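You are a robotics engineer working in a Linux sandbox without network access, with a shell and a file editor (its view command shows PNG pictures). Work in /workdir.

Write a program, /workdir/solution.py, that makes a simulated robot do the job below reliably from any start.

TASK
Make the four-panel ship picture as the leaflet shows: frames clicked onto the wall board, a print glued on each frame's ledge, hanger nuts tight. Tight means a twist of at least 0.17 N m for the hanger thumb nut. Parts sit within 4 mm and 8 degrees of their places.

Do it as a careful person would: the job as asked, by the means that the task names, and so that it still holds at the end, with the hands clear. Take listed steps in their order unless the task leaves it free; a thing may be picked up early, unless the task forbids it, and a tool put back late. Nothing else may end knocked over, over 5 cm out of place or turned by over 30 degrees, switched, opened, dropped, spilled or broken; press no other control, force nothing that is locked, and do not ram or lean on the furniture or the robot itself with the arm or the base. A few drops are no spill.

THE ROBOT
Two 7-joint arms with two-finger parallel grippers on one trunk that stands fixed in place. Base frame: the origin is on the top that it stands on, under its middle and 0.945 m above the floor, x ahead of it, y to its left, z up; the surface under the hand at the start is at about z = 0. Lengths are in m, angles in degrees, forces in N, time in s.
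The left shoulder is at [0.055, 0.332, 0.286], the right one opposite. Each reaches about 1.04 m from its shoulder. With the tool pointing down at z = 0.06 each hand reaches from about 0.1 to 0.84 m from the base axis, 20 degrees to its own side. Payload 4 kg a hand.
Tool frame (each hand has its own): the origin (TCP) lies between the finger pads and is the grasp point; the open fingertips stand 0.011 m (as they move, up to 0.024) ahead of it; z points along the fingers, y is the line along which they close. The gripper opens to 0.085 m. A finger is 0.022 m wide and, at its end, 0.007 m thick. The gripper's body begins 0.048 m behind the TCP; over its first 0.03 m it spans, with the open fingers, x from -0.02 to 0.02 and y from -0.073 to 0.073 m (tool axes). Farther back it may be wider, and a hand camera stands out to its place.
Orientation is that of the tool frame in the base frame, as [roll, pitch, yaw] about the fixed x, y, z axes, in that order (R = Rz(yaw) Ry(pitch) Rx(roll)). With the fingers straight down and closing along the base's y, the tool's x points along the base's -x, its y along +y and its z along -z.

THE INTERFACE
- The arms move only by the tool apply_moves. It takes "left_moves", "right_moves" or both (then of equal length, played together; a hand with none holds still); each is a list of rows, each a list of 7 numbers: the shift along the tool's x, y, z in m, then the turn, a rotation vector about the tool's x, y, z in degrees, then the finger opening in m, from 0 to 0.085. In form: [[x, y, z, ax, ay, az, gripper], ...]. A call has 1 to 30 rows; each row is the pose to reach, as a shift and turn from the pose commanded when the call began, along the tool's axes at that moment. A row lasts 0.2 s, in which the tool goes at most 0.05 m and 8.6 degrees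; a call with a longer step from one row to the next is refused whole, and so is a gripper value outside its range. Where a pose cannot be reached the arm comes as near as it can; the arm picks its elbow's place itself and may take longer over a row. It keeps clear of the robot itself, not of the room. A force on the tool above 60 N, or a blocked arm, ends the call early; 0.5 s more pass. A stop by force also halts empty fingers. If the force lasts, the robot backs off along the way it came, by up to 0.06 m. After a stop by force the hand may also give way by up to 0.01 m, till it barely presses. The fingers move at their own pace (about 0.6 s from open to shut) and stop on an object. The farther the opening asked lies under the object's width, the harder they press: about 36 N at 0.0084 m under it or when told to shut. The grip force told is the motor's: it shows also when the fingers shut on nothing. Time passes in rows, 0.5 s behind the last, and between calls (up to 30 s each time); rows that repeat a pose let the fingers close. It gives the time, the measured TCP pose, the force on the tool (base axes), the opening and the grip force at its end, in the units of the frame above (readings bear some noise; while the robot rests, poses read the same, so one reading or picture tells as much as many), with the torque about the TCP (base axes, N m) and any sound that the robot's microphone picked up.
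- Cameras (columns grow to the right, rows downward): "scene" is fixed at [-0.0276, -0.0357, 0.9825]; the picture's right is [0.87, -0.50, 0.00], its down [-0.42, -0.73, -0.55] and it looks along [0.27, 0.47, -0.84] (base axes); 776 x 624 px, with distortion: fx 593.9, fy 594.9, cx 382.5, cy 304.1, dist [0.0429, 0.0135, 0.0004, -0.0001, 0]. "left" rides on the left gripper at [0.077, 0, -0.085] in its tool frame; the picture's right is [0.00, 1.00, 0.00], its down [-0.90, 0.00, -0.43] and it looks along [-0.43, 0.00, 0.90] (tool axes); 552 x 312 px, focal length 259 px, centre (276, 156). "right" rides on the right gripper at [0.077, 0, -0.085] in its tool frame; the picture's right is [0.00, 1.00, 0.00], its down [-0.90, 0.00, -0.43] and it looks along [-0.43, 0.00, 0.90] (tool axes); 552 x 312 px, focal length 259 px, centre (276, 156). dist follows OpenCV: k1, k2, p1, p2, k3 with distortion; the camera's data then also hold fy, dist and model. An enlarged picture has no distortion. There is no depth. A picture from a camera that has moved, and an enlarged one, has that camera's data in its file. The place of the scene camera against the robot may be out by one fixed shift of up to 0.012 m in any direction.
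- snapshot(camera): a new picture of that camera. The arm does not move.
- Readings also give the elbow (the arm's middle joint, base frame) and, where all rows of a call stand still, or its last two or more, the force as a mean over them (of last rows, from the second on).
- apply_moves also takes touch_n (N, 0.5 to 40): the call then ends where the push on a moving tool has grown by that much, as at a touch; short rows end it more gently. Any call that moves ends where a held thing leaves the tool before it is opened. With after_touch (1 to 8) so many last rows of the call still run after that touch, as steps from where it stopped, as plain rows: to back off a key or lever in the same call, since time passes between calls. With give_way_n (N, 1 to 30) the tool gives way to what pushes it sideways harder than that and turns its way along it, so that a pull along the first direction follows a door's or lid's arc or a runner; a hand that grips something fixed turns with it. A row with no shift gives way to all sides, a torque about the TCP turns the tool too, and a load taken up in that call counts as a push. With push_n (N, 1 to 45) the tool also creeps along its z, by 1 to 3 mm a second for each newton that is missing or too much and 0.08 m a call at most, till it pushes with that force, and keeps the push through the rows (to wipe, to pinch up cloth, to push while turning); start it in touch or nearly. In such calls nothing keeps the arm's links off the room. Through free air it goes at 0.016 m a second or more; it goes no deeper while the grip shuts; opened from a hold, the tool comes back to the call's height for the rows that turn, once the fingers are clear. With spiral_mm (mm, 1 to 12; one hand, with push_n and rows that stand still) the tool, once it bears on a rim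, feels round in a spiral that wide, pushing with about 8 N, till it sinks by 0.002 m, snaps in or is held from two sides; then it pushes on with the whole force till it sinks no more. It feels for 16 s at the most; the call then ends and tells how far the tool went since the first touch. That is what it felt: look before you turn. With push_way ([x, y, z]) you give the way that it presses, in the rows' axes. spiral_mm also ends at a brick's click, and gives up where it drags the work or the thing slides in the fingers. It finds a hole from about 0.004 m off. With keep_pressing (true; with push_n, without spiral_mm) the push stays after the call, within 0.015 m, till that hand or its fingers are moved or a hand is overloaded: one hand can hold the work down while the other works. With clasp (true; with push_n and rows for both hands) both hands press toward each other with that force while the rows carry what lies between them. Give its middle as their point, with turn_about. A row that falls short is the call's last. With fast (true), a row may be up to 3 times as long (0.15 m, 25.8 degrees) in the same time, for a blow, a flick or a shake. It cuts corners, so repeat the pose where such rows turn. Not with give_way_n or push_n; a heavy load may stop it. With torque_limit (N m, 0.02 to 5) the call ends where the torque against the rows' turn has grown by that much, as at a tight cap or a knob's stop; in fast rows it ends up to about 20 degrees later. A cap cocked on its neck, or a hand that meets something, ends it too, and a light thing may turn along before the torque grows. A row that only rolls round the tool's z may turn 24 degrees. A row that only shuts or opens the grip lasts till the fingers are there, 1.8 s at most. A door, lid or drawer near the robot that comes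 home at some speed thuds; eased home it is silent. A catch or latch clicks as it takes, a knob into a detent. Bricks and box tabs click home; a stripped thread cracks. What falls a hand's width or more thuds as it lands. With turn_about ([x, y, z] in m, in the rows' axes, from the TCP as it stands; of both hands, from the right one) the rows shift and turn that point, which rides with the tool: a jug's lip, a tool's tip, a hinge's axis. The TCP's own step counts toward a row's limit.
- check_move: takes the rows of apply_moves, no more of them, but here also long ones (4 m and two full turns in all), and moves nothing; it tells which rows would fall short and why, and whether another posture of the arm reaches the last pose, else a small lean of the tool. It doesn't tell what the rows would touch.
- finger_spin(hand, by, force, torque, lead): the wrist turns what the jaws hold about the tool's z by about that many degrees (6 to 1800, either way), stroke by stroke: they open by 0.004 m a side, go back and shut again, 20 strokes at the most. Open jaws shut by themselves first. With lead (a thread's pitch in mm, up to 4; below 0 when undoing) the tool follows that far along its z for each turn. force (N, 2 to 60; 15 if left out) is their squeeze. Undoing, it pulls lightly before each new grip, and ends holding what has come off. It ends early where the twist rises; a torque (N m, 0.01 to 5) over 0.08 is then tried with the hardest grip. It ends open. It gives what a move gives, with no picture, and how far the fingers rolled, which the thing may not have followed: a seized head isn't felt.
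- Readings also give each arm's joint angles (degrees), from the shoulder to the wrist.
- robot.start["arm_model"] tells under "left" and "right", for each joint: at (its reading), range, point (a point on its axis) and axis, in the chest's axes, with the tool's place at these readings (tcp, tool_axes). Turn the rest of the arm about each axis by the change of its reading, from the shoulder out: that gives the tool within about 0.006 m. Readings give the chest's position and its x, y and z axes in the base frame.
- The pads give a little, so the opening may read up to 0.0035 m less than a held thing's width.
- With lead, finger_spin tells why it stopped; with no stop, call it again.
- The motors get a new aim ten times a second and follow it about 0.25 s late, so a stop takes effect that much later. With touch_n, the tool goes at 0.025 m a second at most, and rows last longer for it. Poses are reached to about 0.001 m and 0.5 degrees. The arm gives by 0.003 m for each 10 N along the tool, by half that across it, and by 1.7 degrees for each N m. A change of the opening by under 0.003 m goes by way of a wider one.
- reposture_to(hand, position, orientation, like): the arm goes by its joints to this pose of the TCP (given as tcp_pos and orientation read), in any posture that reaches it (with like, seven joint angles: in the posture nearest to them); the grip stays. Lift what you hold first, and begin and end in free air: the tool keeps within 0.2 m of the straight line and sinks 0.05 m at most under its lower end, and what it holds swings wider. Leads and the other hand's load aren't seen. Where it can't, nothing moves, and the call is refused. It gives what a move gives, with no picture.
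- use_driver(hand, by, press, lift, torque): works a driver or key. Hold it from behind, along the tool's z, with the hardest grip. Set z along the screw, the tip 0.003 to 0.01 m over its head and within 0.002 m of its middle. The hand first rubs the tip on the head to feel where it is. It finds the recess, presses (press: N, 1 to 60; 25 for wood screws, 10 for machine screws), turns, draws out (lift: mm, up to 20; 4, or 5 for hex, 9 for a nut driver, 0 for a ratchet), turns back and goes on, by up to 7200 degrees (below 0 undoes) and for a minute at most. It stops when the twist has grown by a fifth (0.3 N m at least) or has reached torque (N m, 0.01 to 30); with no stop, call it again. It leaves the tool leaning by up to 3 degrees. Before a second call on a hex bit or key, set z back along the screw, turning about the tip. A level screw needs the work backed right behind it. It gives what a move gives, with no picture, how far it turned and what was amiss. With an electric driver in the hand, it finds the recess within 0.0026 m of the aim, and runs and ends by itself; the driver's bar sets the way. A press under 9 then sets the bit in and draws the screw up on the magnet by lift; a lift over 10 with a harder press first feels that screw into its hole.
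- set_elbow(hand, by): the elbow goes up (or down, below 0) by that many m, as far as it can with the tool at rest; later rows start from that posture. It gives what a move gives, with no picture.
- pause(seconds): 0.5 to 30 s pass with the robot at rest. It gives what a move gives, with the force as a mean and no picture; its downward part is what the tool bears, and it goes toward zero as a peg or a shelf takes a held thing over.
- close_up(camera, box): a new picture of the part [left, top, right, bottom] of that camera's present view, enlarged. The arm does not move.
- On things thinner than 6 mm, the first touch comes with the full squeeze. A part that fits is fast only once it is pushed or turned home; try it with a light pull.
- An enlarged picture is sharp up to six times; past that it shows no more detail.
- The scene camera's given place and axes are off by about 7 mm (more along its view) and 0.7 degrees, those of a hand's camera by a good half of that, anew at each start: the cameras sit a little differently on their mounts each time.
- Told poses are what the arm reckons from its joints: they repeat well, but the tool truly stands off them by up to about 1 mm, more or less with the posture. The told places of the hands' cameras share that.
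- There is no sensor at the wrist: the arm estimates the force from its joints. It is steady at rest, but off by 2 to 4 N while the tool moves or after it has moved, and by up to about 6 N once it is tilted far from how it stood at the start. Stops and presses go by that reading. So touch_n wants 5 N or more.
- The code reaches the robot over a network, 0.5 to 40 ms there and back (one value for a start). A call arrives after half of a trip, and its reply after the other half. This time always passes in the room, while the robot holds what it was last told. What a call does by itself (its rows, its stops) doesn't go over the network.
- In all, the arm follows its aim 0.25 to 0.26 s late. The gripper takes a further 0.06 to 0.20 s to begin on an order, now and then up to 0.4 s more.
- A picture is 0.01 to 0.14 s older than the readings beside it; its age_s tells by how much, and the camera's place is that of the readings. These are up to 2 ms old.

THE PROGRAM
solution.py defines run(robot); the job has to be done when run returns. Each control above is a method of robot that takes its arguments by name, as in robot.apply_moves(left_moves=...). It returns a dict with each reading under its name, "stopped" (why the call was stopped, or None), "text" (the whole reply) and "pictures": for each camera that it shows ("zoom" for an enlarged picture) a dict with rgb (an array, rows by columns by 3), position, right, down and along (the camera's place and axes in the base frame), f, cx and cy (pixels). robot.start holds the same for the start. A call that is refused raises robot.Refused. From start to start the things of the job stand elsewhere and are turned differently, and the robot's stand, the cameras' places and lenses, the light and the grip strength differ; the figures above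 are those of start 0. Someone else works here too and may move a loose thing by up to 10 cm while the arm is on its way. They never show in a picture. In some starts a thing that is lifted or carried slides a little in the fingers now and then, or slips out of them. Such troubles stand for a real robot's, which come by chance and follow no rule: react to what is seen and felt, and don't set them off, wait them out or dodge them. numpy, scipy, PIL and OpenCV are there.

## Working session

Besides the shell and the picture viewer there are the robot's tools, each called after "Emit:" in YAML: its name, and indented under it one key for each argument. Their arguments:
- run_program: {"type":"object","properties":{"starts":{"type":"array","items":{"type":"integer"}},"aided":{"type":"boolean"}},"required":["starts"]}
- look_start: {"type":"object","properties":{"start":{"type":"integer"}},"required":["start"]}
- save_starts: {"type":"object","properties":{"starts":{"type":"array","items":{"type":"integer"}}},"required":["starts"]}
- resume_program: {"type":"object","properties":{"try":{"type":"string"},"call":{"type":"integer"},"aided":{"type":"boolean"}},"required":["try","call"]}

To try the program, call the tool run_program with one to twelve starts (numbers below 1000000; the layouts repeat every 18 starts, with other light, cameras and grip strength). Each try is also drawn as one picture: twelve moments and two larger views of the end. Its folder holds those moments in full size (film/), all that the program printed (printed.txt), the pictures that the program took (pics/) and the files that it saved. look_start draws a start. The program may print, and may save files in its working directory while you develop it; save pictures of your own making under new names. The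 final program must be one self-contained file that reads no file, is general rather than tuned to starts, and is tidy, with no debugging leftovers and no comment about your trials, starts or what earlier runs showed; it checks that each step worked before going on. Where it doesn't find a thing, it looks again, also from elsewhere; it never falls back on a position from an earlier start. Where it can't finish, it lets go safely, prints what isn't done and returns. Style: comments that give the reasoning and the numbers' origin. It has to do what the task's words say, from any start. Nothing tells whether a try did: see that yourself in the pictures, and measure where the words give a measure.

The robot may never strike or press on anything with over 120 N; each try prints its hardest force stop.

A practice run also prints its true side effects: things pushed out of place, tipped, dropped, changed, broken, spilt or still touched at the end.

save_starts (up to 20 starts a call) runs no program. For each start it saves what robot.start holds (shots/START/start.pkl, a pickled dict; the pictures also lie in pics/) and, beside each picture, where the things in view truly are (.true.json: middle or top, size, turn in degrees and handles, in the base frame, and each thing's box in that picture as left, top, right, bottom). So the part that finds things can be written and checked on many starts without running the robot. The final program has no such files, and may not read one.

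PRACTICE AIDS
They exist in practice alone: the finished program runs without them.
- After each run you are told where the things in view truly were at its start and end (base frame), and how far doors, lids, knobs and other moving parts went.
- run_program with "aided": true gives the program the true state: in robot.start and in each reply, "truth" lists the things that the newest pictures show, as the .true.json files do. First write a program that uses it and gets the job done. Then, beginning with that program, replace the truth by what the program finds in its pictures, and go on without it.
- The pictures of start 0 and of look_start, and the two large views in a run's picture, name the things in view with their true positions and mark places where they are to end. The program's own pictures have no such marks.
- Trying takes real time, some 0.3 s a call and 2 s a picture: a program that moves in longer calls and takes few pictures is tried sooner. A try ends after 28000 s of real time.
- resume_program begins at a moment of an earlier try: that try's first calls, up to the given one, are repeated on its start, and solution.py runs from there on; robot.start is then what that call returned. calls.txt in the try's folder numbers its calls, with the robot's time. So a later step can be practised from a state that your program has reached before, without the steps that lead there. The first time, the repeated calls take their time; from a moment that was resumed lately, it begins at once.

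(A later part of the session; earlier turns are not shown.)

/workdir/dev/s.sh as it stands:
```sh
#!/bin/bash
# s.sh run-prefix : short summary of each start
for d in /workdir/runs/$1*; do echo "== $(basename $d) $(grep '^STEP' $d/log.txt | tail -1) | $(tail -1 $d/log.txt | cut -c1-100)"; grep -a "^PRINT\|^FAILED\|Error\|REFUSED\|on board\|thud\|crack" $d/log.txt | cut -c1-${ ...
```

```bash
cd /workdir; cat src/50_scout.py
```

```text
# ---------------------------------------------------------------- finding things

SIGHT = shift(0.077, 0, -0.085) @ turn("y", -15.5)  # a line of sight that passes well over the fingertips
SUPPORTS = np.array([0, 0.01, 0.014, 0.018, 0.036])  # bench, hanger rest, board, print rest, frames on the board
SURE = 0.55  # share of its edges by which a thing counts as seen; wrong fits stay under a half
CLEAR = 0.7  # the same for the board, whose long edges also fit when it is shifted
# A thing that has fallen may lean on another, and a nut may stand on edge. A fit makes up for 8 degrees or so.
TILTS = {FRAME: (10, 22), PRINT: (10, 22), HANGER: (18, 36), NUT: (20, 40, 65, 90),
         PRINT_BACK: (10, 22), BOTTLE: (15, 30)}
CAP = 0.031  # from the bottle's middle to that of its cap
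PRINTS = ["rock print", "bow print", "stern print", "wave print"]  # the leaflet's row, studs on top


class Scout:
    """Keeps the room's picture of the bench true, by the hand cameras."""

    def __init__(self, room):
        self.room = room
        self.middle = 0.0  # of the job, along the bench
        self.sheet = []  # the leaflet, once it is seen: it hides things and shows pictures of others
        self.extent = []  # where the job's things were first seen
        self.lost = []  # things that were looked for in vain
        self.tints = {arm: [] for arm in room.arms}

    def look(self, point, distance, arms=None, bearings=None, lean=0, shun=()):
        """Takes a camera to see the point from about that far, but not from the places to shun.

        Gives its arm and bearing.
        """
        bearings = range(0, 360, 30) if bearings is None else bearings
        choices = list(itertools.product((distance, 0.7 * distance + 0.11), bearings, range(-30, 31, 15)))
        sights = np.array([shift(*point) @ turn("z", b) @ turn("y", t) @ shift(z=d) for d, b, t in choices])
        line = point + np.linspace(0.3, 1, 8)[:, None, None] * (sights[:, :3, 3] - point)
        tall = [t for t in self.room.things if gap(t.pose, shift(*point)) < 0.02]
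        hidden = (self.room.distance(line, tall) < 0.005).any(0) & (self.room.leaflet is not None)
        extra = [5 * (d != distance) + 0.4 * abs(t - lean) for d, _, t in choices] + 30 * hidden
        for place in shun:
            extra += 25 * (np.cos(np.radians(22)) * norm(sights[:, :3, 3] - point) * norm(place - point)
                           < (sights[:, :3, 3] - point) @ (place - point)) * (norm(place - point) < 1.5 * distance)
        options = []
        for arm in arms or [arm for arm in self.room.arms if arm.held is None]:
            cost, joints = arm.postures((sights @ DOWN @ inverse(SIGHT))[:, None], arm.opening, skip=[arm.other])
            cost += extra + arm.other.cost_of_parking
            options.append((cost.min(), arm, joints[cost.argmin()], choices[cost.argmin()][1]))
        cost, arm, joints, bearing = min(options, key=lambda option: option[0])
        if not np.isfinite(cost):
            raise Trouble("no camera gets a view of (%.2f, %.2f)" % (point[0], point[1]))
        arm.other.park()
        arm.travel(joints)
        return arm, bearing

    def overview(self, x, y, arms=None, bearings=(90, 270)):
        """A wide view in a list, or none if the place is out of reach. Its long side runs across the bench."""
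        try:
            arm, _ = self.look(np.array([x, y, 0]), 0.5, arms, bearings)
        except Trouble:
            return []
        view = arm.picture()
        self.tints[arm].append(view.bench_colour())
        arm.tint = np.median(self.tints[arm], 0)
        return [view]

    def sweep(self, x, offsets):
        return [view for offset in offsets for view in self.overview(x, self.middle + offset)]

    def find(self, kind, views, masks, count):
        """The things of a kind that the views show most clearly, none of them in or behind the masks."""
        seen, found = [], []
        for view in views:
            for contrast, pose in view.candidates(kind, masks + self.sheet)[:count + 2]:
                _, pose, share, _ = view.locate(Thing(kind, pose), pose, 0.004, SLIDING)
                if contrast * share > 0.3:
                    seen.append((contrast * share, view, pose))
        for _, view, pose in sorted(seen, key=lambda s: -s[0]):
            same = [t for t in found if to_box(pose[:3, 3], t.pose, 1.6 * t.size) <= 0]
            if not same:
                found.append(Thing(kind, pose))
                found[-1].identify(view)
            elif gap(same[0].pose, pose) < 0.01:
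                same[0].identify(view)
        return found[:count]

    def find_leaflet(self, views, board):
        """The leaflet stands behind the board. Its foot gives the distance, its sides the rest."""
        strips = [(contrast, pose) for view in views for contrast, pose in view.candidates(LEAFLET_FOOT, [board])
                  if 0.05 < pose[0, 3] - board.pose[0, 3] < 0.3 and abs(pose[1, 3] - board.pose[1, 3]) < 0.15
                  and abs(wrap(yaw_of(pose), 180)) < 15]
        if not strips:
            return
        pose = max(strips, key=lambda strip: strip[0])[1]
        foot = flat(*pose[:3, 3] * [1, 1, 0], wrap(yaw_of(pose), 180))
        foot = foot @ shift(-0.015, carry(inverse(foot), board.pose[:3, 3])[1])
        # Few views show both sides, so all are added up: in 3 mm steps along the sheet, how much of an edge runs up it.
        along, up = np.meshgrid(np.arange(-110, 111) * 0.003, np.linspace(-0.14, 0.14, 29))
        points = carry(foot @ LEAN, np.dstack([up, along, 0 * up]))
        shown = np.array([view.shows(points) for view in views])
        bright = np.log([view.colours(points)[2] for view in views])
        # The sheet is whiter than what shows beside it.
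        rise = (np.tanh(np.gradient(bright, axis=2) / 0.05) * shown).sum((0, 1)) / (shown.sum((0, 1)) + 10)
        rise = ndimage.gaussian_filter1d(rise, 1)
        foot = foot @ shift(0, along[0, 70 + (rise[:-140] - rise[140:]).argmax()])
        self.room.leaflet, self.sheet = foot, [Thing(LEAFLET, foot @ LEAN)]

    def take_stock(self, views):
        """Lists all things anew, the large ones first: the smaller are not looked for in these."""
        things = self.find(BOARD, views, [], 1)
        if not things:
            raise Trouble("the wall board is not to be seen")
        self.find_leaflet(views, things[0])
        for kind, count in ((PRINT, 4), (FRAME, 4), (BOTTLE, 1), (HANGER, 2), (NUT, 2)):
            things += self.find(kind, views, things, count)
        things += [Thing(PRINT_REST, t.pose @ shift(z=-0.0165)) for t in things if t.kind is PRINT]
        things += self.find(HANGER_REST, views, [t for t in things if t.kind is not HANGER], 1)
        self.room.things = things

    def calibrate(self, arm):
        """Finds how the camera truly sits, from views of the large things from near and far, all round."""
        large = [t for t in self.room.things if t.kind in (BOARD, PRINT, FRAME)]
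        target = min(large, key=lambda t: norm(t.pose[:3, 3] - arm.chain.foot) - 0.25 * (t.kind is BOARD))
        views, used = self.overview(*target.pose[:2, 3], [arm], None), []
        for distance, lean in ((0.3, -15), (0.2, 0), (0.26, 15), (0.2, -15)):
            fresh = [b for b in range(0, 360, 30) if all(abs(wrap(b - u)) > 50 for u in used)]
            try:
                used.append(self.look(target.pose[:3, 3], distance, [arm], fresh, lean)[1])
                views.append(arm.picture())
            except Trouble:
                continue
        self.fit_mount(arm, views, large)
        return views[:1]

    @staticmethod
    def fit_mount(arm, views, large):
        """Unknown are the mount, off by some 5 mm and half a degree, and the things, which lie level."""
        for reach in (0.016, 0.006, 0.003):
            groups = []
            for thing in large:
                enough = 150 if thing.kind is not PRINT else 70  # points: half of its edges
                shown = [v for v in views if len(v.edges(thing.kind, thing.pose, ())[0]) > enough]
                fits = [v.match(thing.kind, thing.pose, reach) for v in shown]
                matches = [fit.matches[0] for fit in fits if fit.share > 0.65 and gap(fit.pose, thing.pose) < 1.5 * reach]
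                if len(matches) > 2:
                    groups.append((thing, matches))
            if not groups:
                raise Trouble("the %s camera could not be calibrated" % arm.side)
            spread = np.array([[0.005] * 3 + [0.28] * 3] + [[0.01, 0.01, 0.0007, 0.1, 0.1, 5]] * len(groups))

            def errors(steps):
                mount, *moves = (nudge(step) for step in steps.reshape(-1, 6) * spread)
                return np.concatenate([steps] + [match.errors(thing.pose @ move, mount)
                                                 for (thing, matches), move in zip(groups, moves) for match in matches])

            steps = least_squares(errors, np.zeros(spread.size), loss="soft_l1", ftol=1e-4).x.reshape(-1, 6) * spread
            arm.mount = nudge(steps[0])
            for (thing, _), step in zip(groups, steps[1:]):
                thing.pose = thing.pose @ nudge(step * (SLIDING > 0))

    def survey(self, scene):
        """Looks the bench over. The scene camera is aimed at the job, which tells where to begin."""
        self.middle = (scene["position"] - scene["along"] * scene["position"][2] / scene["along"][2])[1]
        views = []
        for offset in (0, -0.3, 0.3):
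            views += self.overview(0.27, self.middle + offset)
            boards = self.find(BOARD, views, [], 1)
            if boards:
                self.middle = boards[0].pose[1, 3]
                break
        # The arms go no lower till the bottle is known: it alone stands high enough to be knocked.
        for x, offsets in ((0.27, (0.22, 0.44, -0.22, -0.44)), (0.38, (-0.33, 0, 0.33)), (0.16, (0.33, 0, -0.33))):
            views += self.sweep(x, offsets)
            self.take_stock(views)
            if any(thing.kind is BOTTLE for thing in self.room.things):
                break
        for arm in sorted(self.room.arms, key=lambda arm: -np.abs(arm.joints - arm.home).max()):
            views += self.calibrate(arm)
        self.take_stock(views)
        self.extent = [thing.pose for thing in self.room.things]

    @staticmethod
    def settle(thing, matches, pose):
        """A thing that seems nearly level and at the height of a support lies on it; sight is less exact.

        It is good to 3 mm in height, but glare can double that: the support that the thing had is preferred.
        """
        off = np.abs(SUPPORTS - max(pose[2, 3] - thing.size[2] / 2, 0)) - 0.003 * (np.abs(SUPPORTS - thing.foot) < 0.001)
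        if off.min() < 0.003 and tilt_of(pose) < (3.5 if thing.kind.radius > 0.05 else 6 if len(matches) > 1 else 9):
            return adjust(matches, flat(*pose[:2, 3], SUPPORTS[off.argmin()] + thing.size[2] / 2, yaw_of(pose)), SLIDING)
        return pose

    def close_view(self, thing, shun):
        arm, _ = self.look(thing.pose[:3, 3], max(0.2, 1.9 * thing.kind.radius), shun=shun)
        return arm.picture(thing.kind, thing.pose)

    def fit(self, thing, view, pose, reach, freedom):
        """A Fit in one view; it is worth the less if other things hide more than half of the edges there."""
        fit = view.locate(thing, pose, reach, freedom, self.room.over(thing, pose))
        shown = sum(len(match.points) for match in fit.matches)
        part = min(2 * shown / max(len(view.edges(thing.kind, fit.pose, ())[0]), 1), 1)
        return fit._replace(share=fit.share * part, merit=fit.merit * part)

    @staticmethod
    def stances(thing, view, tilts, supports):
        """Poses that the thing may have where the view shows it, tilted any way, its lowest corner on a support."""
        middle, kind = thing.pose[:3, 3], thing.kind
        lies = shift(*-middle) @ (thing.pose if kind is BOTTLE else level(thing.pose))
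        for tilt, support, half_turn in itertools.product(tilts, supports, (0, 180) if kind is HANGER else (0,)):
            for bearing in range(0, 360, 45) if tilt else (0,):
                pose = turn("z", bearing) @ turn("x", tilt) @ turn("z", half_turn - bearing) @ lies
                rise = support - carry(pose, kind.points)[:, 2].min() - middle[2]
                yield shift(*middle + (view.eye - middle) * rise / (view.eye - middle)[2]) @ pose

    def cross_check(self, thing, views, pose):
        """The Fit in two views at once, where a wrong height or tilt cannot hold."""
        for reach, freedom in ((0.008, LOOSE), (0.002, LOOSE), (0.001, RESTING / 5)):
            fits = [self.fit(thing, view, pose, reach, freedom) for view in views]
            matches = [match for fit in fits for match in fit.matches]
            pose = adjust(matches, pose, LOOSE)
        return Fit(matches, pose, min(fit.share for fit in fits), sum(fit.merit for fit in fits))

    def inspect(self, thing):
        """Whether a close look finds the thing near its last place, however it lies; takes its pose if so.

        Unless it clearly lies level at the height that it had, it takes a second look from aside.
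        """
        try:
            view = self.close_view(thing, thing.eyes[-2:] if thing.doubtful else ())
            thing.eyes.append(view.eye)
            level_on = [thing.foot] if thing.traceable else [thing.foot, *SUPPORTS[np.abs(SUPPORTS - thing.foot) > 0.003]]
            fits = [self.fit(thing, view, pose, 0.01, RESTING) for pose in self.stances(thing, view, [0], level_on)]
            fit = best_of(fits)
            if fit.share > 0.35 and not thing.traceable and (fit.share < CLEAR or abs(fit.pose - thing.pose)[2, 3] > 0.002):
                if fit.share < 0.85 and thing.kind in TILTS:
                    leaning = self.stances(Thing(thing.kind, fit.pose), view, TILTS[thing.kind], (0.004, 0.022))
                    fits += [self.fit(thing, view, pose, 0.008, LOOSE) for pose in leaning]
                views = [view, self.close_view(Thing(thing.kind, fit.pose), [view.eye])]
                fits.sort(key=lambda fit: -fit.merit)
                fit = best_of(self.cross_check(thing, views, fit.pose) for fit in fits[:5] if fit.matches)
        except Trouble:
            return False
        if fit.share < SURE or not -0.005 < fit.pose[2, 3] - thing.kind.rise(fit.pose) < 0.06:
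            return False
        thing.pose, thing.doubtful = self.settle(thing, fit.matches, fit.pose), False
        thing.identify(view, 3)
        thing.learn(view)
        return True

    @staticmethod
    def bottle_at(view, pose):
        """Fit of the bottle whose cap shows where it would at that pose: it may stand, or lie any way round."""
        sight = carry(pose, [0, 0, CAP]) - view.eye
        cap = view.eye + sight * (0.035 - view.eye[2]) / sight[2]  # between lying on the bench and on the frames
        lying = shift(*cap) @ turn("z", range(0, 360, 10)) @ turn("y", 90) @ shift(z=-CAP)
        return best_of(view.locate(Thing(BOTTLE, each), each, 0.01) for each in [pose, *lying])

    def hints(self, view, thing, others):
        """(kind, pose) wherever the view may show the thing.

        It may have come to lie on other things, so only those that look like it are left out.
        """
        kind = PRINT if thing.kind is PRINT_BACK else thing.kind
        colour = printed if kind is BOTTLE else kind.colour
        poses = [pose for _, pose in view.candidates(kind, [t for t in others if t.kind.colour is colour] + self.sheet)]
        if kind is BOTTLE:
            poses = [fit.pose for fit in (self.bottle_at(view, pose) for pose in poses[:3]) if fit.share > 0.4]
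        hints = [(kind, pose) for pose in poses[:3]]
        # A print's back is as brown as the board and the rests; it is told where a good part of it juts out.
        for _, pose in view.candidates(PRINT_BACK, self.sheet) if kind is PRINT else ():
            outline = carry(pose, PRINT.points)
            out = np.min([to_box(outline, t.pose, t.size * [1, 1, 10]) for t in others if t.kind.colour is wooden], 0)
            if gap(pose, thing.pose) < 0.25 and (out > 0.015).mean() > 0.25:
                hints.append((PRINT_BACK, pose))
        return hints

    def seek(self, thing):
        """Makes sure of a thing's place; one that is not there is looked for nearby, then all over.

        Tells whether it was found. If not, it keeps its last pose and counts as lost.
        """
        self.lost = [t for t in self.lost if t is not thing]
        others = [t for t in self.room.things if t is not thing]
        self.room.things, last, tried = others + [thing], (thing.kind, thing.pose), []
        if self.inspect(thing):
            return True
        places = [(*thing.pose[:2, 3], bearings) for bearings in (None, (0, 180))]
        places += sorted(((x, self.middle + y, (90, 270)) for x in (0.36, 0.17) for y in np.linspace(-0.55, 0.55, 6)),
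                         key=lambda place: gap(shift(*place[:2]), thing.pose))
        for x, y, bearings in places:
            for view in self.overview(x, y, None, bearings):
                for kind, pose in self.hints(view, thing, others):
                    if sum(gap(pose, each) < 0.015 for each in tried) < 2:
                        tried.append(pose)
                        thing.kind, thing.pose = kind, pose
                        if self.inspect(thing):
                            return True
                        thing.kind, thing.pose = last
        self.room.things = others
        self.lost.append(thing)
        return False
```

```bash
cd /workdir; cat src/60_move.py; cat dev/dbg2.py; cat dev/x39.py
```

```text
# ---------------------------------------------------------------- taking things and putting them down

# width is the thing's, wide the opening before, shut the one asked for: the pads press with 4 N for each
# mm of the difference. poses are the tool's choices in the thing's frame. Only a final grip can mount it.
Grip = namedtuple("Grip", "width wide shut poses costs final")
Plan = namedtuple("Plan", "cost arm grip pose joints", defaults=(np.inf, None, None, None, None))
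TILT_COST = 0.02  # for each degree squared; a plain move across the bench costs about 10
REGRIP_COST = 25


def pinch(kind, widths, tips, bearings, spots, most_tilt, final=True, cost=0):
    """Grips from above, with the fingertips that high over the thing's underside.

    Close to the arm's foot and far from it the hand has to tilt about the line that it closes along.
    Then the lower corners of its 22 mm wide fingertips take that height, and move toward the spot.
    """
    poses, costs = [], []
    for bearing, spot, tilt in itertools.product(bearings, spots, range(-most_tilt, most_tilt + 1, 12)):
        lean = np.sin(np.radians(tilt))
        poses.append(shift(0, spot, tips - kind.size[2] / 2) @ turn("z", bearing)
                     @ shift(-0.016 * lean, 0, 0.011 * abs(lean)) @ turn("y", tilt) @ shift(z=tip_ahead(widths[0])) @ DOWN)
        costs.append(cost + TILT_COST * tilt ** 2 + 200 * abs(spot) * final)
    return Grip(*widths, np.array(poses), np.array(costs), final)


def round_about(widths, ways, short, cost):
    """Grips on a round thing that has fallen over, from all round its axis, stopping that far short of it.

    A way is the hand's angle to that axis, and its roll.
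    """
    poses = np.concatenate([SPINS @ turn("y", angle) @ flat(0, 0, short, roll) @ DOWN for angle, roll in ways])
    return Grip(*widths, poses, np.full(len(poses), cost), False)


def from_below(grip):
    """The same grips for a thing that lies upside down."""
    return grip._replace(poses=DOWN @ grip.poses, final=False)


ACROSS, ALONG = (90, 270), (0, 180)
SIDE = shift(z=-0.0025) @ turn("y", 60) @ DOWN  # the bottle's body, with the wrist well over the bench
SPINS = turn("z", range(0, 360, 15))
NUT_GRIP = pinch(NUT, (0.024, 0.038, 0.0), 0.003, range(15, 360, 30), (0,), 48)
GRIPS = {
    # Frames take the hardest grip, which clicks them home; a far one is first drawn near by an end wall.
    FRAME: [pinch(FRAME, (0.073, 0.082, 0.0), 0.011, ACROSS, (0, 0.02, -0.02), 36),
            pinch(FRAME, (0.014, 0.04, 0.0), 0.004, ALONG, (0.067, -0.067), 24, False)],
    # Prints and hangers are thin: the fingertips go nearly to their undersides, or past them on the print rest.
    PRINT: [pinch(PRINT, (0.058, 0.07, 0.054), -0.007, ACROSS, (0, 0.025, -0.025), 24),
            pinch(PRINT, (0.058, 0.07, 0.054), 0.0004, ACROSS, (0, 0.025, -0.025), 36, cost=15)],
    HANGER: [pinch(HANGER, (0.022, 0.036, 0.0), 0.0004, ACROSS, (0, 0.01, -0.01), 48),
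             pinch(HANGER, (0.052, 0.066, 0.046), 0.0004, ALONG, (0,), 48, False)],
    NUT: [NUT_GRIP, from_below(NUT_GRIP),
          round_about((0.024, 0.038, 0.0), itertools.product((50, 70, 90, 110, 130), (0, 180)), 0.018, 50)],  # on edge
    # Where the bottle lies, the fingers cannot reach as far round it, and the camera may have to face its foot.
    # Where it has rolled against something, they just reach past its widest part.
    BOTTLE: [Grip(0.038, 0.07, 0.0325, SPINS @ SIDE, np.zeros(len(SPINS)), True),
             round_about((0.038, 0.06, 0.0325), ((60, 0), (45, 0), (75, 0), (75, 180)), 0.01, 15),
             round_about((0.038, 0.045, 0.0325), itertools.product((75, 90, 105), (0, 180)), 0.016, 60)],
    PRINT_BACK: [pinch(PRINT, (0.058, 0.07, 0.054), 0.0004, ACROSS, (0.045, -0.045), 48)],
}


class Mover:
    """Takes things up, carries them and puts them down, with whichever arm does it best."""

    def __init__(self, robot):
        self.room = Room()
        self.arms = [Arm(robot, side, self.room) for side in ("left", "right")]
        self.scout = Scout(self.room)
        self.fitted = {}  # the parts that are on the board, and their poses in its frame
        self.origins = {}  # for each kind, where a thing of it was first taken up

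    def choose(self, kind, near, name=None):
        """The loose thing of that kind and name that lies nearest to a pose."""
        def loose(things, name=None):
            return [t for t in things if t.kind.name == kind.name and t not in self.fitted and name in (None, t.name)]

        lost = loose(self.scout.lost, name)
        for thing in loose(self.room.things):
            if thing.doubtful:
                self.scout.seek(thing)
        for thing in lost + [Thing(kind, shift(*near[:2, 3], kind.size[2] / 2))]:
            if not loose(self.room.things, name):
                self.scout.seek(thing)
        if not loose(self.room.things, name):
            for thing in loose(self.room.things):  # it may go by a wrong name: all are looked at afresh
                thing.doubtful, thing.marks, thing.motifs = True, [], Counter()
            raise Trouble("the %s is not to be found" % (name or kind.name))
        return min(loose(self.room.things, name), key=lambda t: gap(t.pose, near))

    def landings(self, arm, thing, grip, pose, targets):
        """Costs, and joints over each target, for a thing that is held with the tool at that pose in its frame."""
        tools = np.asarray(targets) @ pose
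        skip = self.room.under(thing, targets[0]) + list(self.fitted) + [arm.other]
        return arm.postures(np.stack([LIFT @ tools, tools, tools @ BACK], 1), grip.wide, skip=skip)

    def plan(self, thing, pose, targets, final=True, arms=None):
        """The cheapest way to take the thing from that pose to one of the targets."""
        options, best = [], Plan()
        for arm, grip in itertools.product(arms or self.arms, GRIPS[thing.kind]):
            if grip.final or not final:
                tools, under = pose @ grip.poses, self.room.under(thing, pose)
                costs, joints = arm.postures(np.stack([tools @ BACK, tools, LIFT @ tools], 1), grip.wide,
                                             skip=under + [arm.other])
                costs += grip.costs + arm.other.cost_of_parking
                tips = fingertips(tools, grip.wide, grip.width)
                room = [tips[..., 2]] + [to_box(tips, t.pose, t.size) for t in under if t is not thing]
                costs[np.min(room, (0, 2)) < -0.0015] = np.inf
                options += [Plan(cost, arm, grip, *rest) for cost, *rest in zip(costs, grip.poses, joints)]
        for option in sorted(options, key=lambda option: option.cost):
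            if option.cost >= best.cost:
                break
            cost = option.cost + self.landings(option.arm, thing, option.grip, option.pose, targets)[0].min()
            best = option._replace(cost=cost) if cost < best.cost else best
        return best

    def spots(self, thing, *near):
        """Free places on the bench, each with the poses that the thing can have there; nearest first.

        They lie among the job's things, since nothing is known of the bench beyond them.
        """
        others = [t for t in self.room.things if t is not thing]
        hull = cv2.convexHull(np.float32([pose[:2, 3] for pose in self.scout.extent]))
        corners = np.c_[thing.kind.loops[0][0], np.zeros(len(thing.kind.loops[0][0]))]
        outline = np.vstack([corners + part * (np.roll(corners, 1, 0) - corners) for part in np.arange(0, 1, 0.2)])
        turns = turn("z", range(0, max(thing.kind.period, 30), 30))
        places = [shift(x, self.scout.middle + y, thing.size[2] / 2)
                  for x in np.arange(0, 0.6, 0.02) for y in np.arange(-0.6, 0.6, 0.02)]
        spots = []
        for place in sorted(places, key=lambda place: sum(gap(place, pose) for pose in near)):
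            # A hand points straight down from 0.24 to 0.73 from its arm's foot.
            reach = min(gap(place, shift(*arm.chain.foot)) for arm in self.arms)
            if (0.26 < reach < 0.68 and cv2.pointPolygonTest(hull, tuple(place[:2, 3]), False) > 0
                    and all(gap(place, spot[0]) > 0.08 for spot in spots) and len(spots) < 10):
                points = np.array([carry(place @ each, np.vstack([outline, outline / 2])) for each in turns])
                free = np.min([to_box(points, t.pose, t.size) for t in others] + [self.room.distance(points, [thing])], (0, 2))
                if free.max() > 0.025:
                    spots.append(place @ turns[free > 0.02])
        return spots

    def reach_for(self, thing, plan):
        """Brings the open fingers round the thing as planned, after two looks on the way down."""
        arm, matches = plan.arm, []
        if not np.isfinite(plan.cost):
            raise OutOfReach("the %s is out of reach" % thing.name)
        thing.doubtful = True
        arm.other.park()
        arm.grip(plan.grip.wide)
        arm.travel(plan.joints)
        for back, reach in ((BACK, 0.01), (shift(z=-0.03), 0.002))[:1 if thing.kind is BOTTLE else 2]:
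            arm.line(thing.pose @ plan.pose @ back)
            view = arm.picture(thing.kind, thing.pose)
            found, pose, share, _ = view.locate(thing, thing.pose, reach, RESTING, self.room.over(thing, thing.pose))
            if share < SURE or gap(pose, thing.pose) > 0.015:
                raise Trouble("the %s is not where it was" % thing.name)
            matches += found
            thing.pose = Scout.settle(thing, matches, adjust(matches, pose, LOOSE))
            thing.learn(view)
        if arm.creep(thing.pose @ plan.pose) > 0.002:
            raise Trouble("the fingers met something by the %s" % thing.name)

    def pick(self, thing, plan):
        arm, grip = plan.arm, plan.grip
        self.reach_for(thing, plan)
        arm.grip(grip.shut)
        if not arm.holds(grip):
            raise Trouble("the %s is not between the fingers" % thing.name)
        self.room.things.remove(thing)
        self.origins.setdefault(thing.kind, thing.pose)
        arm.held, arm.hold, thing.pose = thing, grip, inverse(arm.pose) @ thing.pose
        thing.pose[1, 3] = inverse(plan.pose)[1, 3]  # the fingers centre it
        arm.lift()
        return arm

    def carry_to(self, arm, targets):
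        """Takes the held thing over the handiest of the targets; gives the number of that one."""
        costs, joints = self.landings(arm, arm.held, arm.hold, inverse(arm.held.pose), targets)
        if not np.isfinite(costs.min()):
            raise Trouble("the %s cannot be brought to its place in this grip" % arm.held.name)
        arm.travel(joints[costs.argmin()])
        return costs.argmin()

    def release(self, arm, opening):
        thing, arm.held = arm.held, None
        thing.pose = arm.pose @ thing.pose
        self.room.things.append(thing)
        arm.grip(opening)

    def set_down(self, arm, targets):
        """Puts the held thing down at the handiest of the targets; gives the number of that one."""
        thing, chosen = arm.held, self.carry_to(arm, targets)
        arm.creep(shift(z=-0.02) @ targets[chosen] @ inverse(thing.pose))
        self.release(arm, arm.hold.wide)
        thing.pose, thing.doubtful = targets[chosen], False
        arm.back_off()
        return chosen

    def put_aside(self, arm):
        spots = self.spots(arm.held, arm.pose, shift(*arm.chain.foot))
        if not spots:
            raise Trouble("there is no room for the %s" % arm.held.name)
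        self.set_down(arm, np.concatenate(spots))

    def make_ready(self, thing, targets):
        """The plan that brings the thing to a target. It is first moved to a free spot, if that is handier."""
        plan = self.plan(thing, thing.pose, targets)
        for spot in self.spots(thing, thing.pose, targets[0]) if plan.cost > 2 * REGRIP_COST else ():
            onward = np.array([self.plan(thing, pose, targets).cost for pose in spot])
            spot = spot[onward < min(onward.min() + 10, REGRIP_COST * 2)]
            first = self.plan(thing, thing.pose, spot, False) if len(spot) else Plan()
            if first.cost + onward.min() < plan.cost:
                self.set_down(self.pick(thing, first), spot)
                plan = self.plan(thing, thing.pose, targets)
                break
        if not np.isfinite(plan.cost):
            raise OutOfReach("the %s is out of reach" % thing.name)
        return plan

# ---- job debugging: logs, state for resuming
import traceback
RESUME=None
class Enough(BaseException): pass
MAXCALLS=1300; MAXPRINT=14; _np=[0]
def print(*a):
    log('PRINT',*a); _np[0]+=1
    if _np[0]>MAXPRINT: raise Enough()
    if sys.exc_info()[0] not in(None,Trouble): log(traceback.format_exc())
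KINDS=dict(BOARD=BOARD,FRAME=FRAME,PRINT=PRINT,HANGER=HANGER,NUT=NUT,BOTTLE=BOTTLE,HANGER_REST=HANGER_REST,PRINT_REST=PRINT_REST,LEAFLET=LEAFLET,PRINT_BACK=PRINT_BACK,STUD=STUD)
class Pk(pickle.Pickler):
    def persistent_id(s,o):
        if isinstance(o,Kind): return next((k for k,v in KINDS.items() if v is o),None) or ('framed',[float(l[0][:,0].mean()) for l in o.loops[9:]])
        if isinstance(o,Spy): return 'robot'
        if isinstance(o,type) and o.__name__ in('Job','Arm','Room','Scout','Thing','Chain','Grip') and o is globals()[o.__name__]: return o.__name__
class Un(pickle.Unpickler):
    def persistent_load(s,k): return framed(k[1]) if type(k) is tuple else s.robot if k=='robot' else KINDS.get(k) or globals()[k]
import sys,types
def _reg():
    m=sys.modules.setdefault(Job.__module__,types.ModuleType(Job.__module__))
    for k in('Job','Arm','Room','Scout','Thing','Chain','Grip'): setattr(m,k,globals()[k])
def nearest(robot,name,p):
    c=[u for u in robot.truth or [] if 'size' in u and name.split()[-1] in u['name'] and ('rest' in u['name'])==('rest' in name) and ('print' not in name or u['name']==name)]
    return min(c,key=lambda u:norm(np.array(u['centre'])-p[:3,3]),default=None)
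_match=View.match
def _m(self,kind,pose,reach,*a,**k):
    r=_match(self,kind,pose,reach,*a,**k); f=sys._getframe(1).f_code.co_name
    if f=='locate': f=sys._getframe(2).f_code.co_name
    if f not in('find','calibrate','fit_mount','<listcomp>','find_leaflet','fit') or f=='<listcomp>' and sys._getframe(2).f_code.co_name!='fit_mount':
        d=inverse(pose)@r[1]; s=f'    ~{f} {kind.name} n={len(r[0][0].points)} share={r[2]:.2f}/{r[3]:.2f} d={np.round(d[:3,3]*1e3,1).tolist()} r={np.round(rotvec_of(d),1).tolist()}'
        u=nearest(self.arm.robot,kind.name if kind is not PRINT else ' print',r[1]) if kind is not PRINT else min([u for u in self.arm.robot.truth or [] if u['name'].endswith(' print')],key=lambda u:norm(np.array(u['centre'])-r[1][:3,3]),default=None)
        if u: s+=f" | vs truth {np.round((r[1][:3,3]-u['centre'])*1e3,1).tolist()} yaw {wrap(yaw_of(r[1])-u['yaw'],kind.period):.1f} tilt {tilt_of(r[1]):.0f}/{u['tilt']}"
        log(s)
    return r
View.match=_m
_tu=Arm.true_up
def _t(self,pose):
    e=lambda: (np.round((self.pose-pose)[:3,3]*1e3,1).tolist(),np.round(rotvec_of(inverse(pose)@self.pose),1).tolist())
    a=e(); _tu(self,pose); log('    ~true_up',a,'->',e())
Arm.true_up=_t
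_pick=Mover.pick
def _p(self,thing,plan):
    if plan.arm: log(f'    ~pick {thing.name} at {np.round(thing.pose[:3,3],3).tolist()} {plan.arm.side} cost {plan.cost:.0f} tilt {180-tilt_of(plan.pose):.0f} final {plan.grip.final}')
    return _pick(self,thing,plan)
Mover.pick=_p
_feel=Job.feel
def _f(self,*a):
    r=_feel(self,*a); log('    ~feel high %.1f'%(r[1]*1e3)); return r
Job.feel=_f
def report(job):
    robot=job.arms[0].robot; robot.snapshot(camera='scene'); b=[u for u in robot.truth or [] if u['name']=='wall board']
    if not b: return
    B=inverse(flat(*b[0]['centre'][:2],0,b[0]['yaw']))
    log('    ~on board:',[(u['name'].split()[-2][:5],*np.round(carry(B,u['centre'])*1e3).astype(int).tolist(),round(wrap(u['yaw']-b[0]['yaw'])),u['tilt']) for u in robot.truth if 'tilt' in u and u is not b[0] and (np.abs(carry(B,u['centre'])[:2])<[.185,.11]).all()])
_ins=Scout.inspect
def _i(self,thing):
    p=thing.pose; r=_ins(self,thing); rb=self.room.arms[0].robot; s=f'    ~inspect {thing.name} from {np.round(p[:3,3]*1e3).astype(int).tolist()} {r}'
    u=nearest(rb,thing.name,thing.pose)
    if u: s+=f" | vs truth {np.round((thing.pose[:3,3]-u['centre'])*1e3,1).tolist()} yaw {wrap(yaw_of(thing.pose)-u['yaw'],thing.kind.period):.1f} tilt {tilt_of(thing.pose):.0f}/{u['tilt']}"
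    log(s); return r
Scout.inspect=_i
_seek=Scout.seek; _miss=[0]
def _sk(self,thing):
    log('    ~seek',thing.name,np.round(thing.pose[:3,3],3).tolist()); r=_seek(self,thing)
    if not r:
        log('PRINT (lost %s)'%thing.name); _miss[0]+=1
        if _miss[0]>2: raise Enough()
    return r
Scout.seek=_sk
def run(robot):
  try:
    _reg(); spy=Spy(robot)
    if RESUME:
        u=Un(open(RESUME,'rb')); u.robot=spy; job,i,spy.n,start=u.load(); spy.start=start
    else: job,i=Job(spy),0
    steps=job.steps()
    while i<len(steps):
        Pk(open('state%02d_call%d.pkl'%(i,spy.n),'wb')).dump((job,i,spy.n,spy.start))
        log('STEP',i,steps[i][0],'call',spy.n,'t',round(spy.last.get('time_s',0)))
        if 'SKIP' in globals() and i in SKIP: i+=1; continue
        if 'HOOK' in globals() and HOOK(job,i): return
        if not job.attempt(*steps[i]): log('FAILED'); break
        if i==0:
            for t in job.room.things:
                if t.kind is not PRINT_REST and spy.alltruth: log('    ~'+cmp(spy,t))
            json.dump([u for u in spy.alltruth.values() if 'yaw' in u],open('truth.json','w'))
        i+=1
    job.attempt('clear',job.clear_hands); report(job); log('END',i,len(steps))
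  except Enough: log('ENOUGH')
  except Exception: log(traceback.format_exc())
def cmp(robot,t):
    c=[u for u in robot.alltruth.values() if 'size' in u and (t.name.split()[-1] in u['name'])and('rest' in u['name'])==('rest' in t.name) and (t.kind is not PRINT or u['name']==t.name)]
    if not c: return f'{t.name} ? {t.pose[:3,3]}'
    u=min(c,key=lambda u:norm(np.array(u['centre'][:2])-t.pose[:2,3]))
    return f"{t.name}: d={np.round((t.pose[:3,3]-u['centre'])*1e3,1).tolist()} yaw {wrap(yaw_of(t.pose)-u['yaw'],360 if t.kind is PRINT else t.kind.period):.1f} tilt {tilt_of(t.pose):.0f}/{u['tilt']}"

_cwd=os.getcwd()
if _cwd.endswith('start0'):   # bottle falls over; prints laid off
    MAXPRINT=22; SKIP={15,16,17,18,19,20}
    _bbm=Job.board_by_mark; _done=set()
    def _b(self,arm,kind,x):
        p=_bbm(self,arm,kind,x)
        if kind is PRINT and x not in _done:
            _done.add(x); c=shift(x,SLOT_Y); e=[flat(.003,0,0,0),flat(0,.003,0,0),flat(0,0,0,2.8),flat(-.0025,-.0025,0,0)][list(SLOTS).index(x)]
            log('    ~EXPERIMENT offset',e[:2,3],yaw_of(e)); p=p@c@e@inverse(c)
        return p
    Job.board_by_mark=_b
    def HOOK(job,i):
        if i==6:
            arm=next(a for a in job.arms if a.held); b=arm.held
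            spot=job.spots(Thing(PRINT,job.board.pose),job.board.pose)[0][0]
            T=np.array([shift(*spot[:2,3],.085)@turn('z',a)@turn('y',125)@turn('z',r) for a in range(0,360,30) for r in range(0,360,45)])
            c,j=arm.postures((T@inverse(b.pose))[:,None],.038,arm.load,skip=[arm.other]); log('    ~EXPERIMENT drop bottle',c.min(),spot[:2,3])
            arm.travel(j[c.argmin()]); arm.grip(.07); arm.line(rest=5); arm.line(shift(z=.1)@arm.aim); job.recover()

def flip(job,p,lean,falls):
    sp=job.spots(Thing(PRINT,p.pose),job.board.pose)[0][0]; h=lambda a: .0125*np.sin(np.radians(a))+.007*abs(np.cos(np.radians(a)))
    T,F=(np.array([shift(*sp[:2,3],h(l))@turn('z',a)@turn('x',l)@turn('z',r) for a in range(0,360,30) for r in range(0,360,30)]) for l in(lean,falls))
    p.pose=F[job.set_down(job.pick(p,job.plan(p,p.pose,T,False)),T)]; eyes=[]
    for i in range(6):
        v=job.scout.close_view(p,eyes); eyes.append(v.eye); tr(job.arms[0].robot,'thumb')
    log('    ~EXPERIMENT flipped',lean); job.scout.inspect(p)
if _cwd.endswith('start72'):  # nut on edge, then upside down
    MAXPRINT=22; SKIP=set(range(1,15))
    def HOOK(job,i):
        if i in(17,19):
            p=job.choose(NUT,job.board.pose)
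            try:
                flip(job,p,84,90)
                if i==19: flip(job,p,160,180)
            except Trouble as e: log('    ~EXPERIMENT failed',e); job.recover()
            p.pose=flat(*p.pose[:2,3],.007,0); p.doubtful=True
```

```bash
cd /workdir; cat src/30_arm.py; cat dev/ed.py
```

```text
# ---------------------------------------------------------------- moving an arm

OPEN = 0.085
BACK = shift(z=-0.08)  # the tool comes to a thing, and leaves it, along its own axis
LIFT = shift(z=0.06)  # what it holds goes straight up and down
GENTLE = 0.0015  # a row's length where a touch is meant: the stop comes 0.25 s late, and each mm adds 3 N
WORK_MARGIN = 0.009  # free distance asked of a working pose
WAY_MARGIN = 0.025  # and of the way there
CAMERA = shift(0.077, 0, -0.0844) @ turn("y", -25.5) @ turn("z", 90)  # in the tool frame
JOINT_WEIGHTS = np.array([1, 1, 1, 1, 0.6, 0.8, 0.4])  # what a degree of each joint costs


class Arm:
    def __init__(self, robot, side, room):
        self.robot, self.side, self.room = robot, side, room
        self.chain = Chain(robot.start, side)
        outward = np.sign(self.chain.foot[1])
        self.home = np.array([70 * outward, -5, 0, 100, 0, 85, 70 * outward]) * self.chain.signs
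        self.mount = np.eye(4)  # where the camera truly sits, from where it is told to
        self.tint = None  # the bench's colour in that camera
        self.held = None  # the thing between the fingers; its pose is then given in the tool frame
        self.hold = None  # the Grip that it is held in
        self.bias = np.zeros(3)  # from the TCP as it is read to where the camera's told place has it
        self.read(robot.start)
        self.aim = self.pose  # the pose last commanded: rows count from it
        self.order = OPEN  # the opening last commanded
        room.arms.append(self)

    def read(self, reply):
        rotation = Rotation.from_euler("xyz", reply[self.side + "_orientation"], degrees=True)
        self.pose = pose_of(reply[self.side + "_tcp_pos"] + self.bias, rotation.as_matrix())
        self.joints = np.array(reply[self.side + "_joint angles"], float)
        self.opening = reply[self.side + "_gripper_width"]
        self.squeeze = reply[self.side + "_grip_force"]
        self.text = reply["text"]
        return reply

    @property
    def other(self):
        return next(arm for arm in self.room.arms if arm is not self)

    @property
    def load(self):
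        return NO_LOAD if self.held is None else box_balls(self.held.pose, self.held.size)

    @property
    def cost_of_parking(self):
        return 0.03 * np.abs(self.joints - self.home) @ JOINT_WEIGHTS

    def capsules(self, joints):
        places, tool = (a[0] for a in self.chain.forward(joints))
        return ((places[0] * [1, 1, 0], places[1], FOOT_RADIUS), (places[1], places[3], 0.07),
                (places[3], places[5], 0.07), (places[5], tool[:3, 3], 0.11))

    def postures(self, poses, opening=OPEN, load=NO_LOAD, skip=()):
        """Rates m sequences of k tool poses (m, k, 4, 4) that are to be gone through in line.

        Gives each one's cost (inf if it cannot be done) and the best joints for its first pose.
        """
        poses = np.asarray(poses)
        elbows, flips = np.repeat(Chain.ELBOWS, 2), np.tile([1.0, -1.0], len(Chain.ELBOWS))
        joints = self.chain.solve(poses[:, None], elbows[:, None], flips[:, None])
        slack = self.chain.slack(joints).min(-1)
        good = slack > 4
        good &= (np.abs(np.diff(np.nan_to_num(joints), axis=2)) < 70).all((2, 3))
        free = np.zeros(good.shape)
        if good.any():
            free[good] = self.room.clearance(self, joints[good].reshape(-1, 7), hand_balls(opening, load),
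                                             True, skip).reshape(good.sum(), -1).min(1)
        way = np.abs(np.nan_to_num(joints[:, :, 0]) - self.joints) @ JOINT_WEIGHTS
        cost = (0.03 * way + 0.08 * np.abs(elbows) + 0.6 * np.maximum(15 - slack, 0)
                + 500 * np.maximum(WAY_MARGIN - free, 0))
        cost[~good | (free < WORK_MARGIN)] = np.inf
        best, each = cost.argmin(1), np.arange(len(poses))
        return cost[each, best], joints[each, best, 0]

    def route(self, goal):
        """Postures between which straight moves of the joints lead to the goal in free air."""
        balls = hand_balls(self.opening, self.load)
        start = self.joints
        ends = np.minimum(self.room.clearance(self, [start, goal], balls) - 0.003, WAY_MARGIN)

        def free(froms, tos):
            # Near either end the way may be as tight as that end is.
            part = np.linspace(0, 1, 26)[:, None]
            joints = (froms[:, None] + part * (tos - froms)[:, None]).reshape(-1, 7)
            eased = [e + 0.001 * np.maximum(np.abs(joints - q).max(1) - 8, 0)
                     for e, q in zip(ends, (start, goal))]
            need = np.minimum(np.minimum(*eased), WAY_MARGIN)
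            return (self.room.clearance(self, joints, balls) >= need).reshape(len(froms), -1).all(1)

        def length(*vias):
            """In degrees. A load is kept low, where a fall does no harm: 0.1 m of height count as 60."""
            way = norm(np.diff([start, *vias, goal], axis=0) * JOINT_WEIGHTS).sum()
            return way if self.held is None else way + 600 * max(heights[via.tobytes()] for via in vias)

        if free(start[None], goal[None])[0]:
            return [goal]
        random = np.random.default_rng(0)
        for spread in (12, 25, 45, 70):
            vias = start + random.random((150, 1)) * (goal - start) + random.normal(0, spread, (150, 7))
            vias = np.clip(vias, self.chain.limits[:, 0] + 8, self.chain.limits[:, 1] - 8)
            vias = vias[(self.room.clearance(self, vias, balls) > WAY_MARGIN) & (vias[:, 3] > 20)]
            if not len(vias):
                continue
            heights = {via.tobytes(): z for via, z in zip(vias, self.chain.forward(vias)[1][:, 2, 3])}
            out = free(np.tile(start, (len(vias), 1)), vias)
            home = free(vias, np.tile(goal, (len(vias), 1)))
            if (out & home).any():
                return [min(vias[out & home], key=length), goal]
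            pairs = sorted(itertools.product(vias[out], vias[home]), key=lambda pair: length(*pair))[:200]
            if pairs:
                joined = free(*np.swapaxes(pairs, 0, 1))
                if joined.any():
                    return [*pairs[joined.argmax()], goal]
        raise Trouble("no free way for the %s arm" % self.side)

    def hop(self, goal):
        """One straight move of the joints, halved while it is more than reposture_to takes."""
        part = np.linspace(0, 1, 13)[:, None]
        tool = self.chain.forward(self.joints + part * (goal - self.joints))[1]
        path = tool[:, :3, 3]
        bulge = norm(path - path[0] - part * (path[-1] - path[0])).max()
        sag = min(path[0, 2], path[-1, 2]) - path[:, 2].min()
        size = np.abs((goal - self.joints) * JOINT_WEIGHTS).max()
        if bulge < 0.12 and sag < 0.03 and size < 75:
            try:
                angles = Rotation.from_matrix(tool[-1, :3, :3]).as_euler("xyz", degrees=True)
                reply = self.read(self.robot.reposture_to(
                    hand=self.side, position=(path[-1] - self.bias).tolist(),
                    orientation=angles.tolist(), like=goal.tolist()))
            except self.robot.Refused as refusal:
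                if size < 15:
                    raise Trouble("a move of the %s arm was refused: %s" % (self.side, refusal))
            else:
                self.aim = self.pose if reply["stopped"] else tool[-1]
                if reply["stopped"]:
                    raise Trouble("the %s arm was stopped: %s" % (self.side, reply["stopped"]))
                return
        self.hop((self.joints + goal) / 2)
        self.hop(goal)

    def travel(self, goal):
        """Goes to a posture; fingers and load first come straight up from between the things."""
        balls = hand_balls(self.opening, self.load)
        lowest = (carry(self.pose, balls[:, :3])[:, 2] - balls[:, 3]).min()
        if lowest < Room.CLUTTER:
            self.line(shift(z=Room.CLUTTER + 0.02 - lowest) @ self.aim)
        if np.abs(goal - self.joints).max() > 0.3:
            for joints in self.route(goal):
                self.hop(joints)

    def rows(self, rows, **options):
        """Plays rows; gives why they were stopped, if they were."""
        reply = self.read(self.robot.apply_moves(**{self.side + "_moves": rows}, **options))
        self.order = rows[-1][6]
        if reply["stopped"] or "push_n" in options or "out of reach" in self.text:
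            self.aim = self.pose
        else:
            last = Rotation.from_rotvec(rows[-1][3:6], degrees=True).as_matrix()
            self.aim = self.aim @ pose_of(rows[-1][:3], last)
        return reply["stopped"]

    def line(self, pose=None, opening=None, step=0.03, rest=0, **options):
        """Takes the tool straight to a pose. With options a stop is told, otherwise it is trouble."""
        pose = self.aim if pose is None else pose
        opening = self.order if opening is None else opening
        while True:
            move = inverse(self.aim) @ pose
            whole = np.r_[move[:3, 3], rotvec_of(move)]
            count = int(max(norm(whole[:3]) / step, norm(whole[3:]) / 8) + 1)
            rows = [[*(whole * min((i + 1) / count, 1)).tolist(), float(opening)]
                    for i in range(count + rest)]
            stopped = self.rows(rows[:30], **options)
            if stopped and not options:
                raise Trouble("the %s arm was stopped: %s" % (self.side, stopped))
            if stopped or len(rows) <= 30 or "out of reach" in self.text:
                return stopped

    def through(self, poses, **options):
        """Plays up to 30 poses, a row each."""
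        moves = inverse(self.aim) @ poses
        return self.rows([[*move[:3, 3].tolist(), *rotvec_of(move).tolist(), self.order] for move in moves], **options)

    def creep(self, pose, force=6, step=0.004):
        """Goes slowly toward a pose; gives by how much it fell short, because it touched something."""
        stopped = self.line(pose, step=step, touch_n=force)
        if stopped and "as was asked" not in stopped:
            raise Trouble("the %s arm was stopped: %s" % (self.side, stopped))
        return norm((self.pose - pose)[:3, 3]) if stopped else 0.0

    def true_up(self, pose):
        """Friction leaves the tool up to 1 mm and half a degree off its aim; aims past the pose by that."""
        for _ in range(2):
            miss = inverse(self.pose) @ pose
            if gap(self.pose, pose) > 0.0005 or norm(rotvec_of(miss)) > 0.4:
                self.line(self.aim @ miss)

    def grip(self, opening):
        self.line(opening=opening)

    def holds(self, grip):
        """Whether the fingers have stopped on something as wide as the grip expects. The pads give 3.5 mm."""
        return max(grip.shut + 0.001, grip.width - 0.004) < self.opening < grip.width + 0.003

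    def lift(self):
        self.line(LIFT @ self.aim)

    def press(self, force, pose=None, **options):
        """Bears straight down with a force, on the spot or along the way to a pose."""
        self.line(pose, step=0.001, push_n=force, push_way=(-self.pose[2, :3]).tolist(), **options)

    def back_off(self):
        self.line(self.aim @ BACK)

    def park(self):
        """Folds the arm up on its own side, where it hides nothing and hinders nobody."""
        if np.abs(self.joints - self.home).max() > 10:
            self.travel(self.home)

    def picture(self, kind=None, pose=None):
        """A view through the hand camera; enlarged, if a thing is given, to that and 10 mm round it."""
        whole = self.robot.start["pictures"][self.side]
        size = frame = np.array(whole["rgb"].shape[1::-1])
        if kind is not None:
            corners = np.array(list(itertools.product((-1, 1), repeat=3))) * (kind.size / 2 + [0.01, 0.01, 0])
            seen = carry(inverse(self.pose @ CAMERA @ self.mount) @ pose, corners)
            pixels = np.clip(frame / 2 + whole["f"] * seen[:, :2] / np.maximum(seen[:, 2:], 0.01), 0, frame)
            size = np.clip((np.ptp(pixels, axis=0) / frame).max(), 1 / 6, 1) * frame
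        if size[0] > 0.9 * frame[0]:
            view = View(self.robot.snapshot(camera=self.side)["pictures"][self.side], self)
        else:
            corner = np.clip((pixels.min(0) + pixels.max(0) - size) / 2, 0, frame - size)
            box = np.rint([*corner, *(corner + size)]).astype(int).tolist()
            view = View(self.robot.close_up(camera=self.side, box=box)["pictures"]["zoom"], self)
        self.bias += 0.25 * (view.tool - self.pose)[:3, 3]
        self.pose = view.tool
        return view
def sub(f,a,b,n=1):
    import glob
    f=glob.glob('/workdir/src/%s*.py'%f)[0] if f.isdigit() else f
    s=open(f).read(); assert a in s,(f,a); open(f,'w').write(s.replace(a,b,n))
def cut(f,a,z,b):
    "replace from a up to (not including) z"
    import glob
    f=glob.glob('/workdir/src/%s*.py'%f)[0] if f.isdigit() else f
    s=open(f).read(); i=s.index(a); j=s.index(z,i+len(a)) if z else len(s); open(f,'w').write(s[:i]+b+s[j:])
```

```bash
cd /workdir; grep -n "def over" -A12 src/20_kin.py; grep -n "def under" -A8 src/20_kin.py; dev/s.sh 039_start163 170 | tail -40
```

```text
128:    def over(self, thing, pose):
129-        """The things that reach higher than this one does at that pose, and so may hide a part of it."""
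130-        return [t for t in self.things if t is not thing and t.top > pose[2, 3] + thing.kind.rise(pose)]
131-
132-    def under(self, thing, pose):
133-        """The thing, and all that lies lower than it does at that pose."""
134-        return [t for t in self.things if t is thing or t.top < pose[2, 3] - thing.kind.rise(pose) + 0.002]
135-
136-    def distance(self, points, skip):
137-        """From points to the wall, the leaflets, the robot's mast and the standing bottle."""
138-        # Until the leaflet is seen, it may stand anywhere along a wall that is close by.
139-        foot = shift(0.39) if self.leaflet is None else self.leaflet
140-        x, y, z = np.moveaxis(carry(inverse(foot), points), -1, 0)
132:    def under(self, thing, pose):
133-        """The thing, and all that lies lower than it does at that pose."""
134-        return [t for t in self.things if t is thing or t.top < pose[2, 3] - thing.kind.rise(pose) + 0.002]
135-
136-    def distance(self, points, skip):
137-        """From points to the wall, the leaflets, the robot's mast and the standing bottle."""
138-        # Until the leaflet is seen, it may stand anywhere along a wall that is close by.
139-        foot = shift(0.39) if self.leaflet is None else self.leaflet
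140-        x, y, z = np.moveaxis(carry(inverse(foot), points), -1, 0)
== 039_start163 STEP 8 press the rock print call 296 t 0 | END 8 22
PRINT press the rock print: the rock print lay 4.1 mm high
PRINT press the rock print: the rock print lay 4.2 mm high
PRINT press the rock print: the rock print lay 4.2 mm high
PRINT press the rock print: the rock print lay 4.0 mm high
PRINT press the rock print: the rock print lay 4.1 mm high
PRINT press the rock print: the rock print lay 4.1 mm high
PRINT press the rock print: the rock print lay 4.1 mm high
PRINT press the rock print: the rock print lay 4.0 mm high
FAILED
    ~on board: [('rock', -132, -22, 36, 1, 2), ('box', -133, -18, 25, 0, 0), ('box', 45, -18, 25, -180, 0), ('box', -44, -17, 25, -180, 0), ('box', 134, -17, 25, -180, 0)
```

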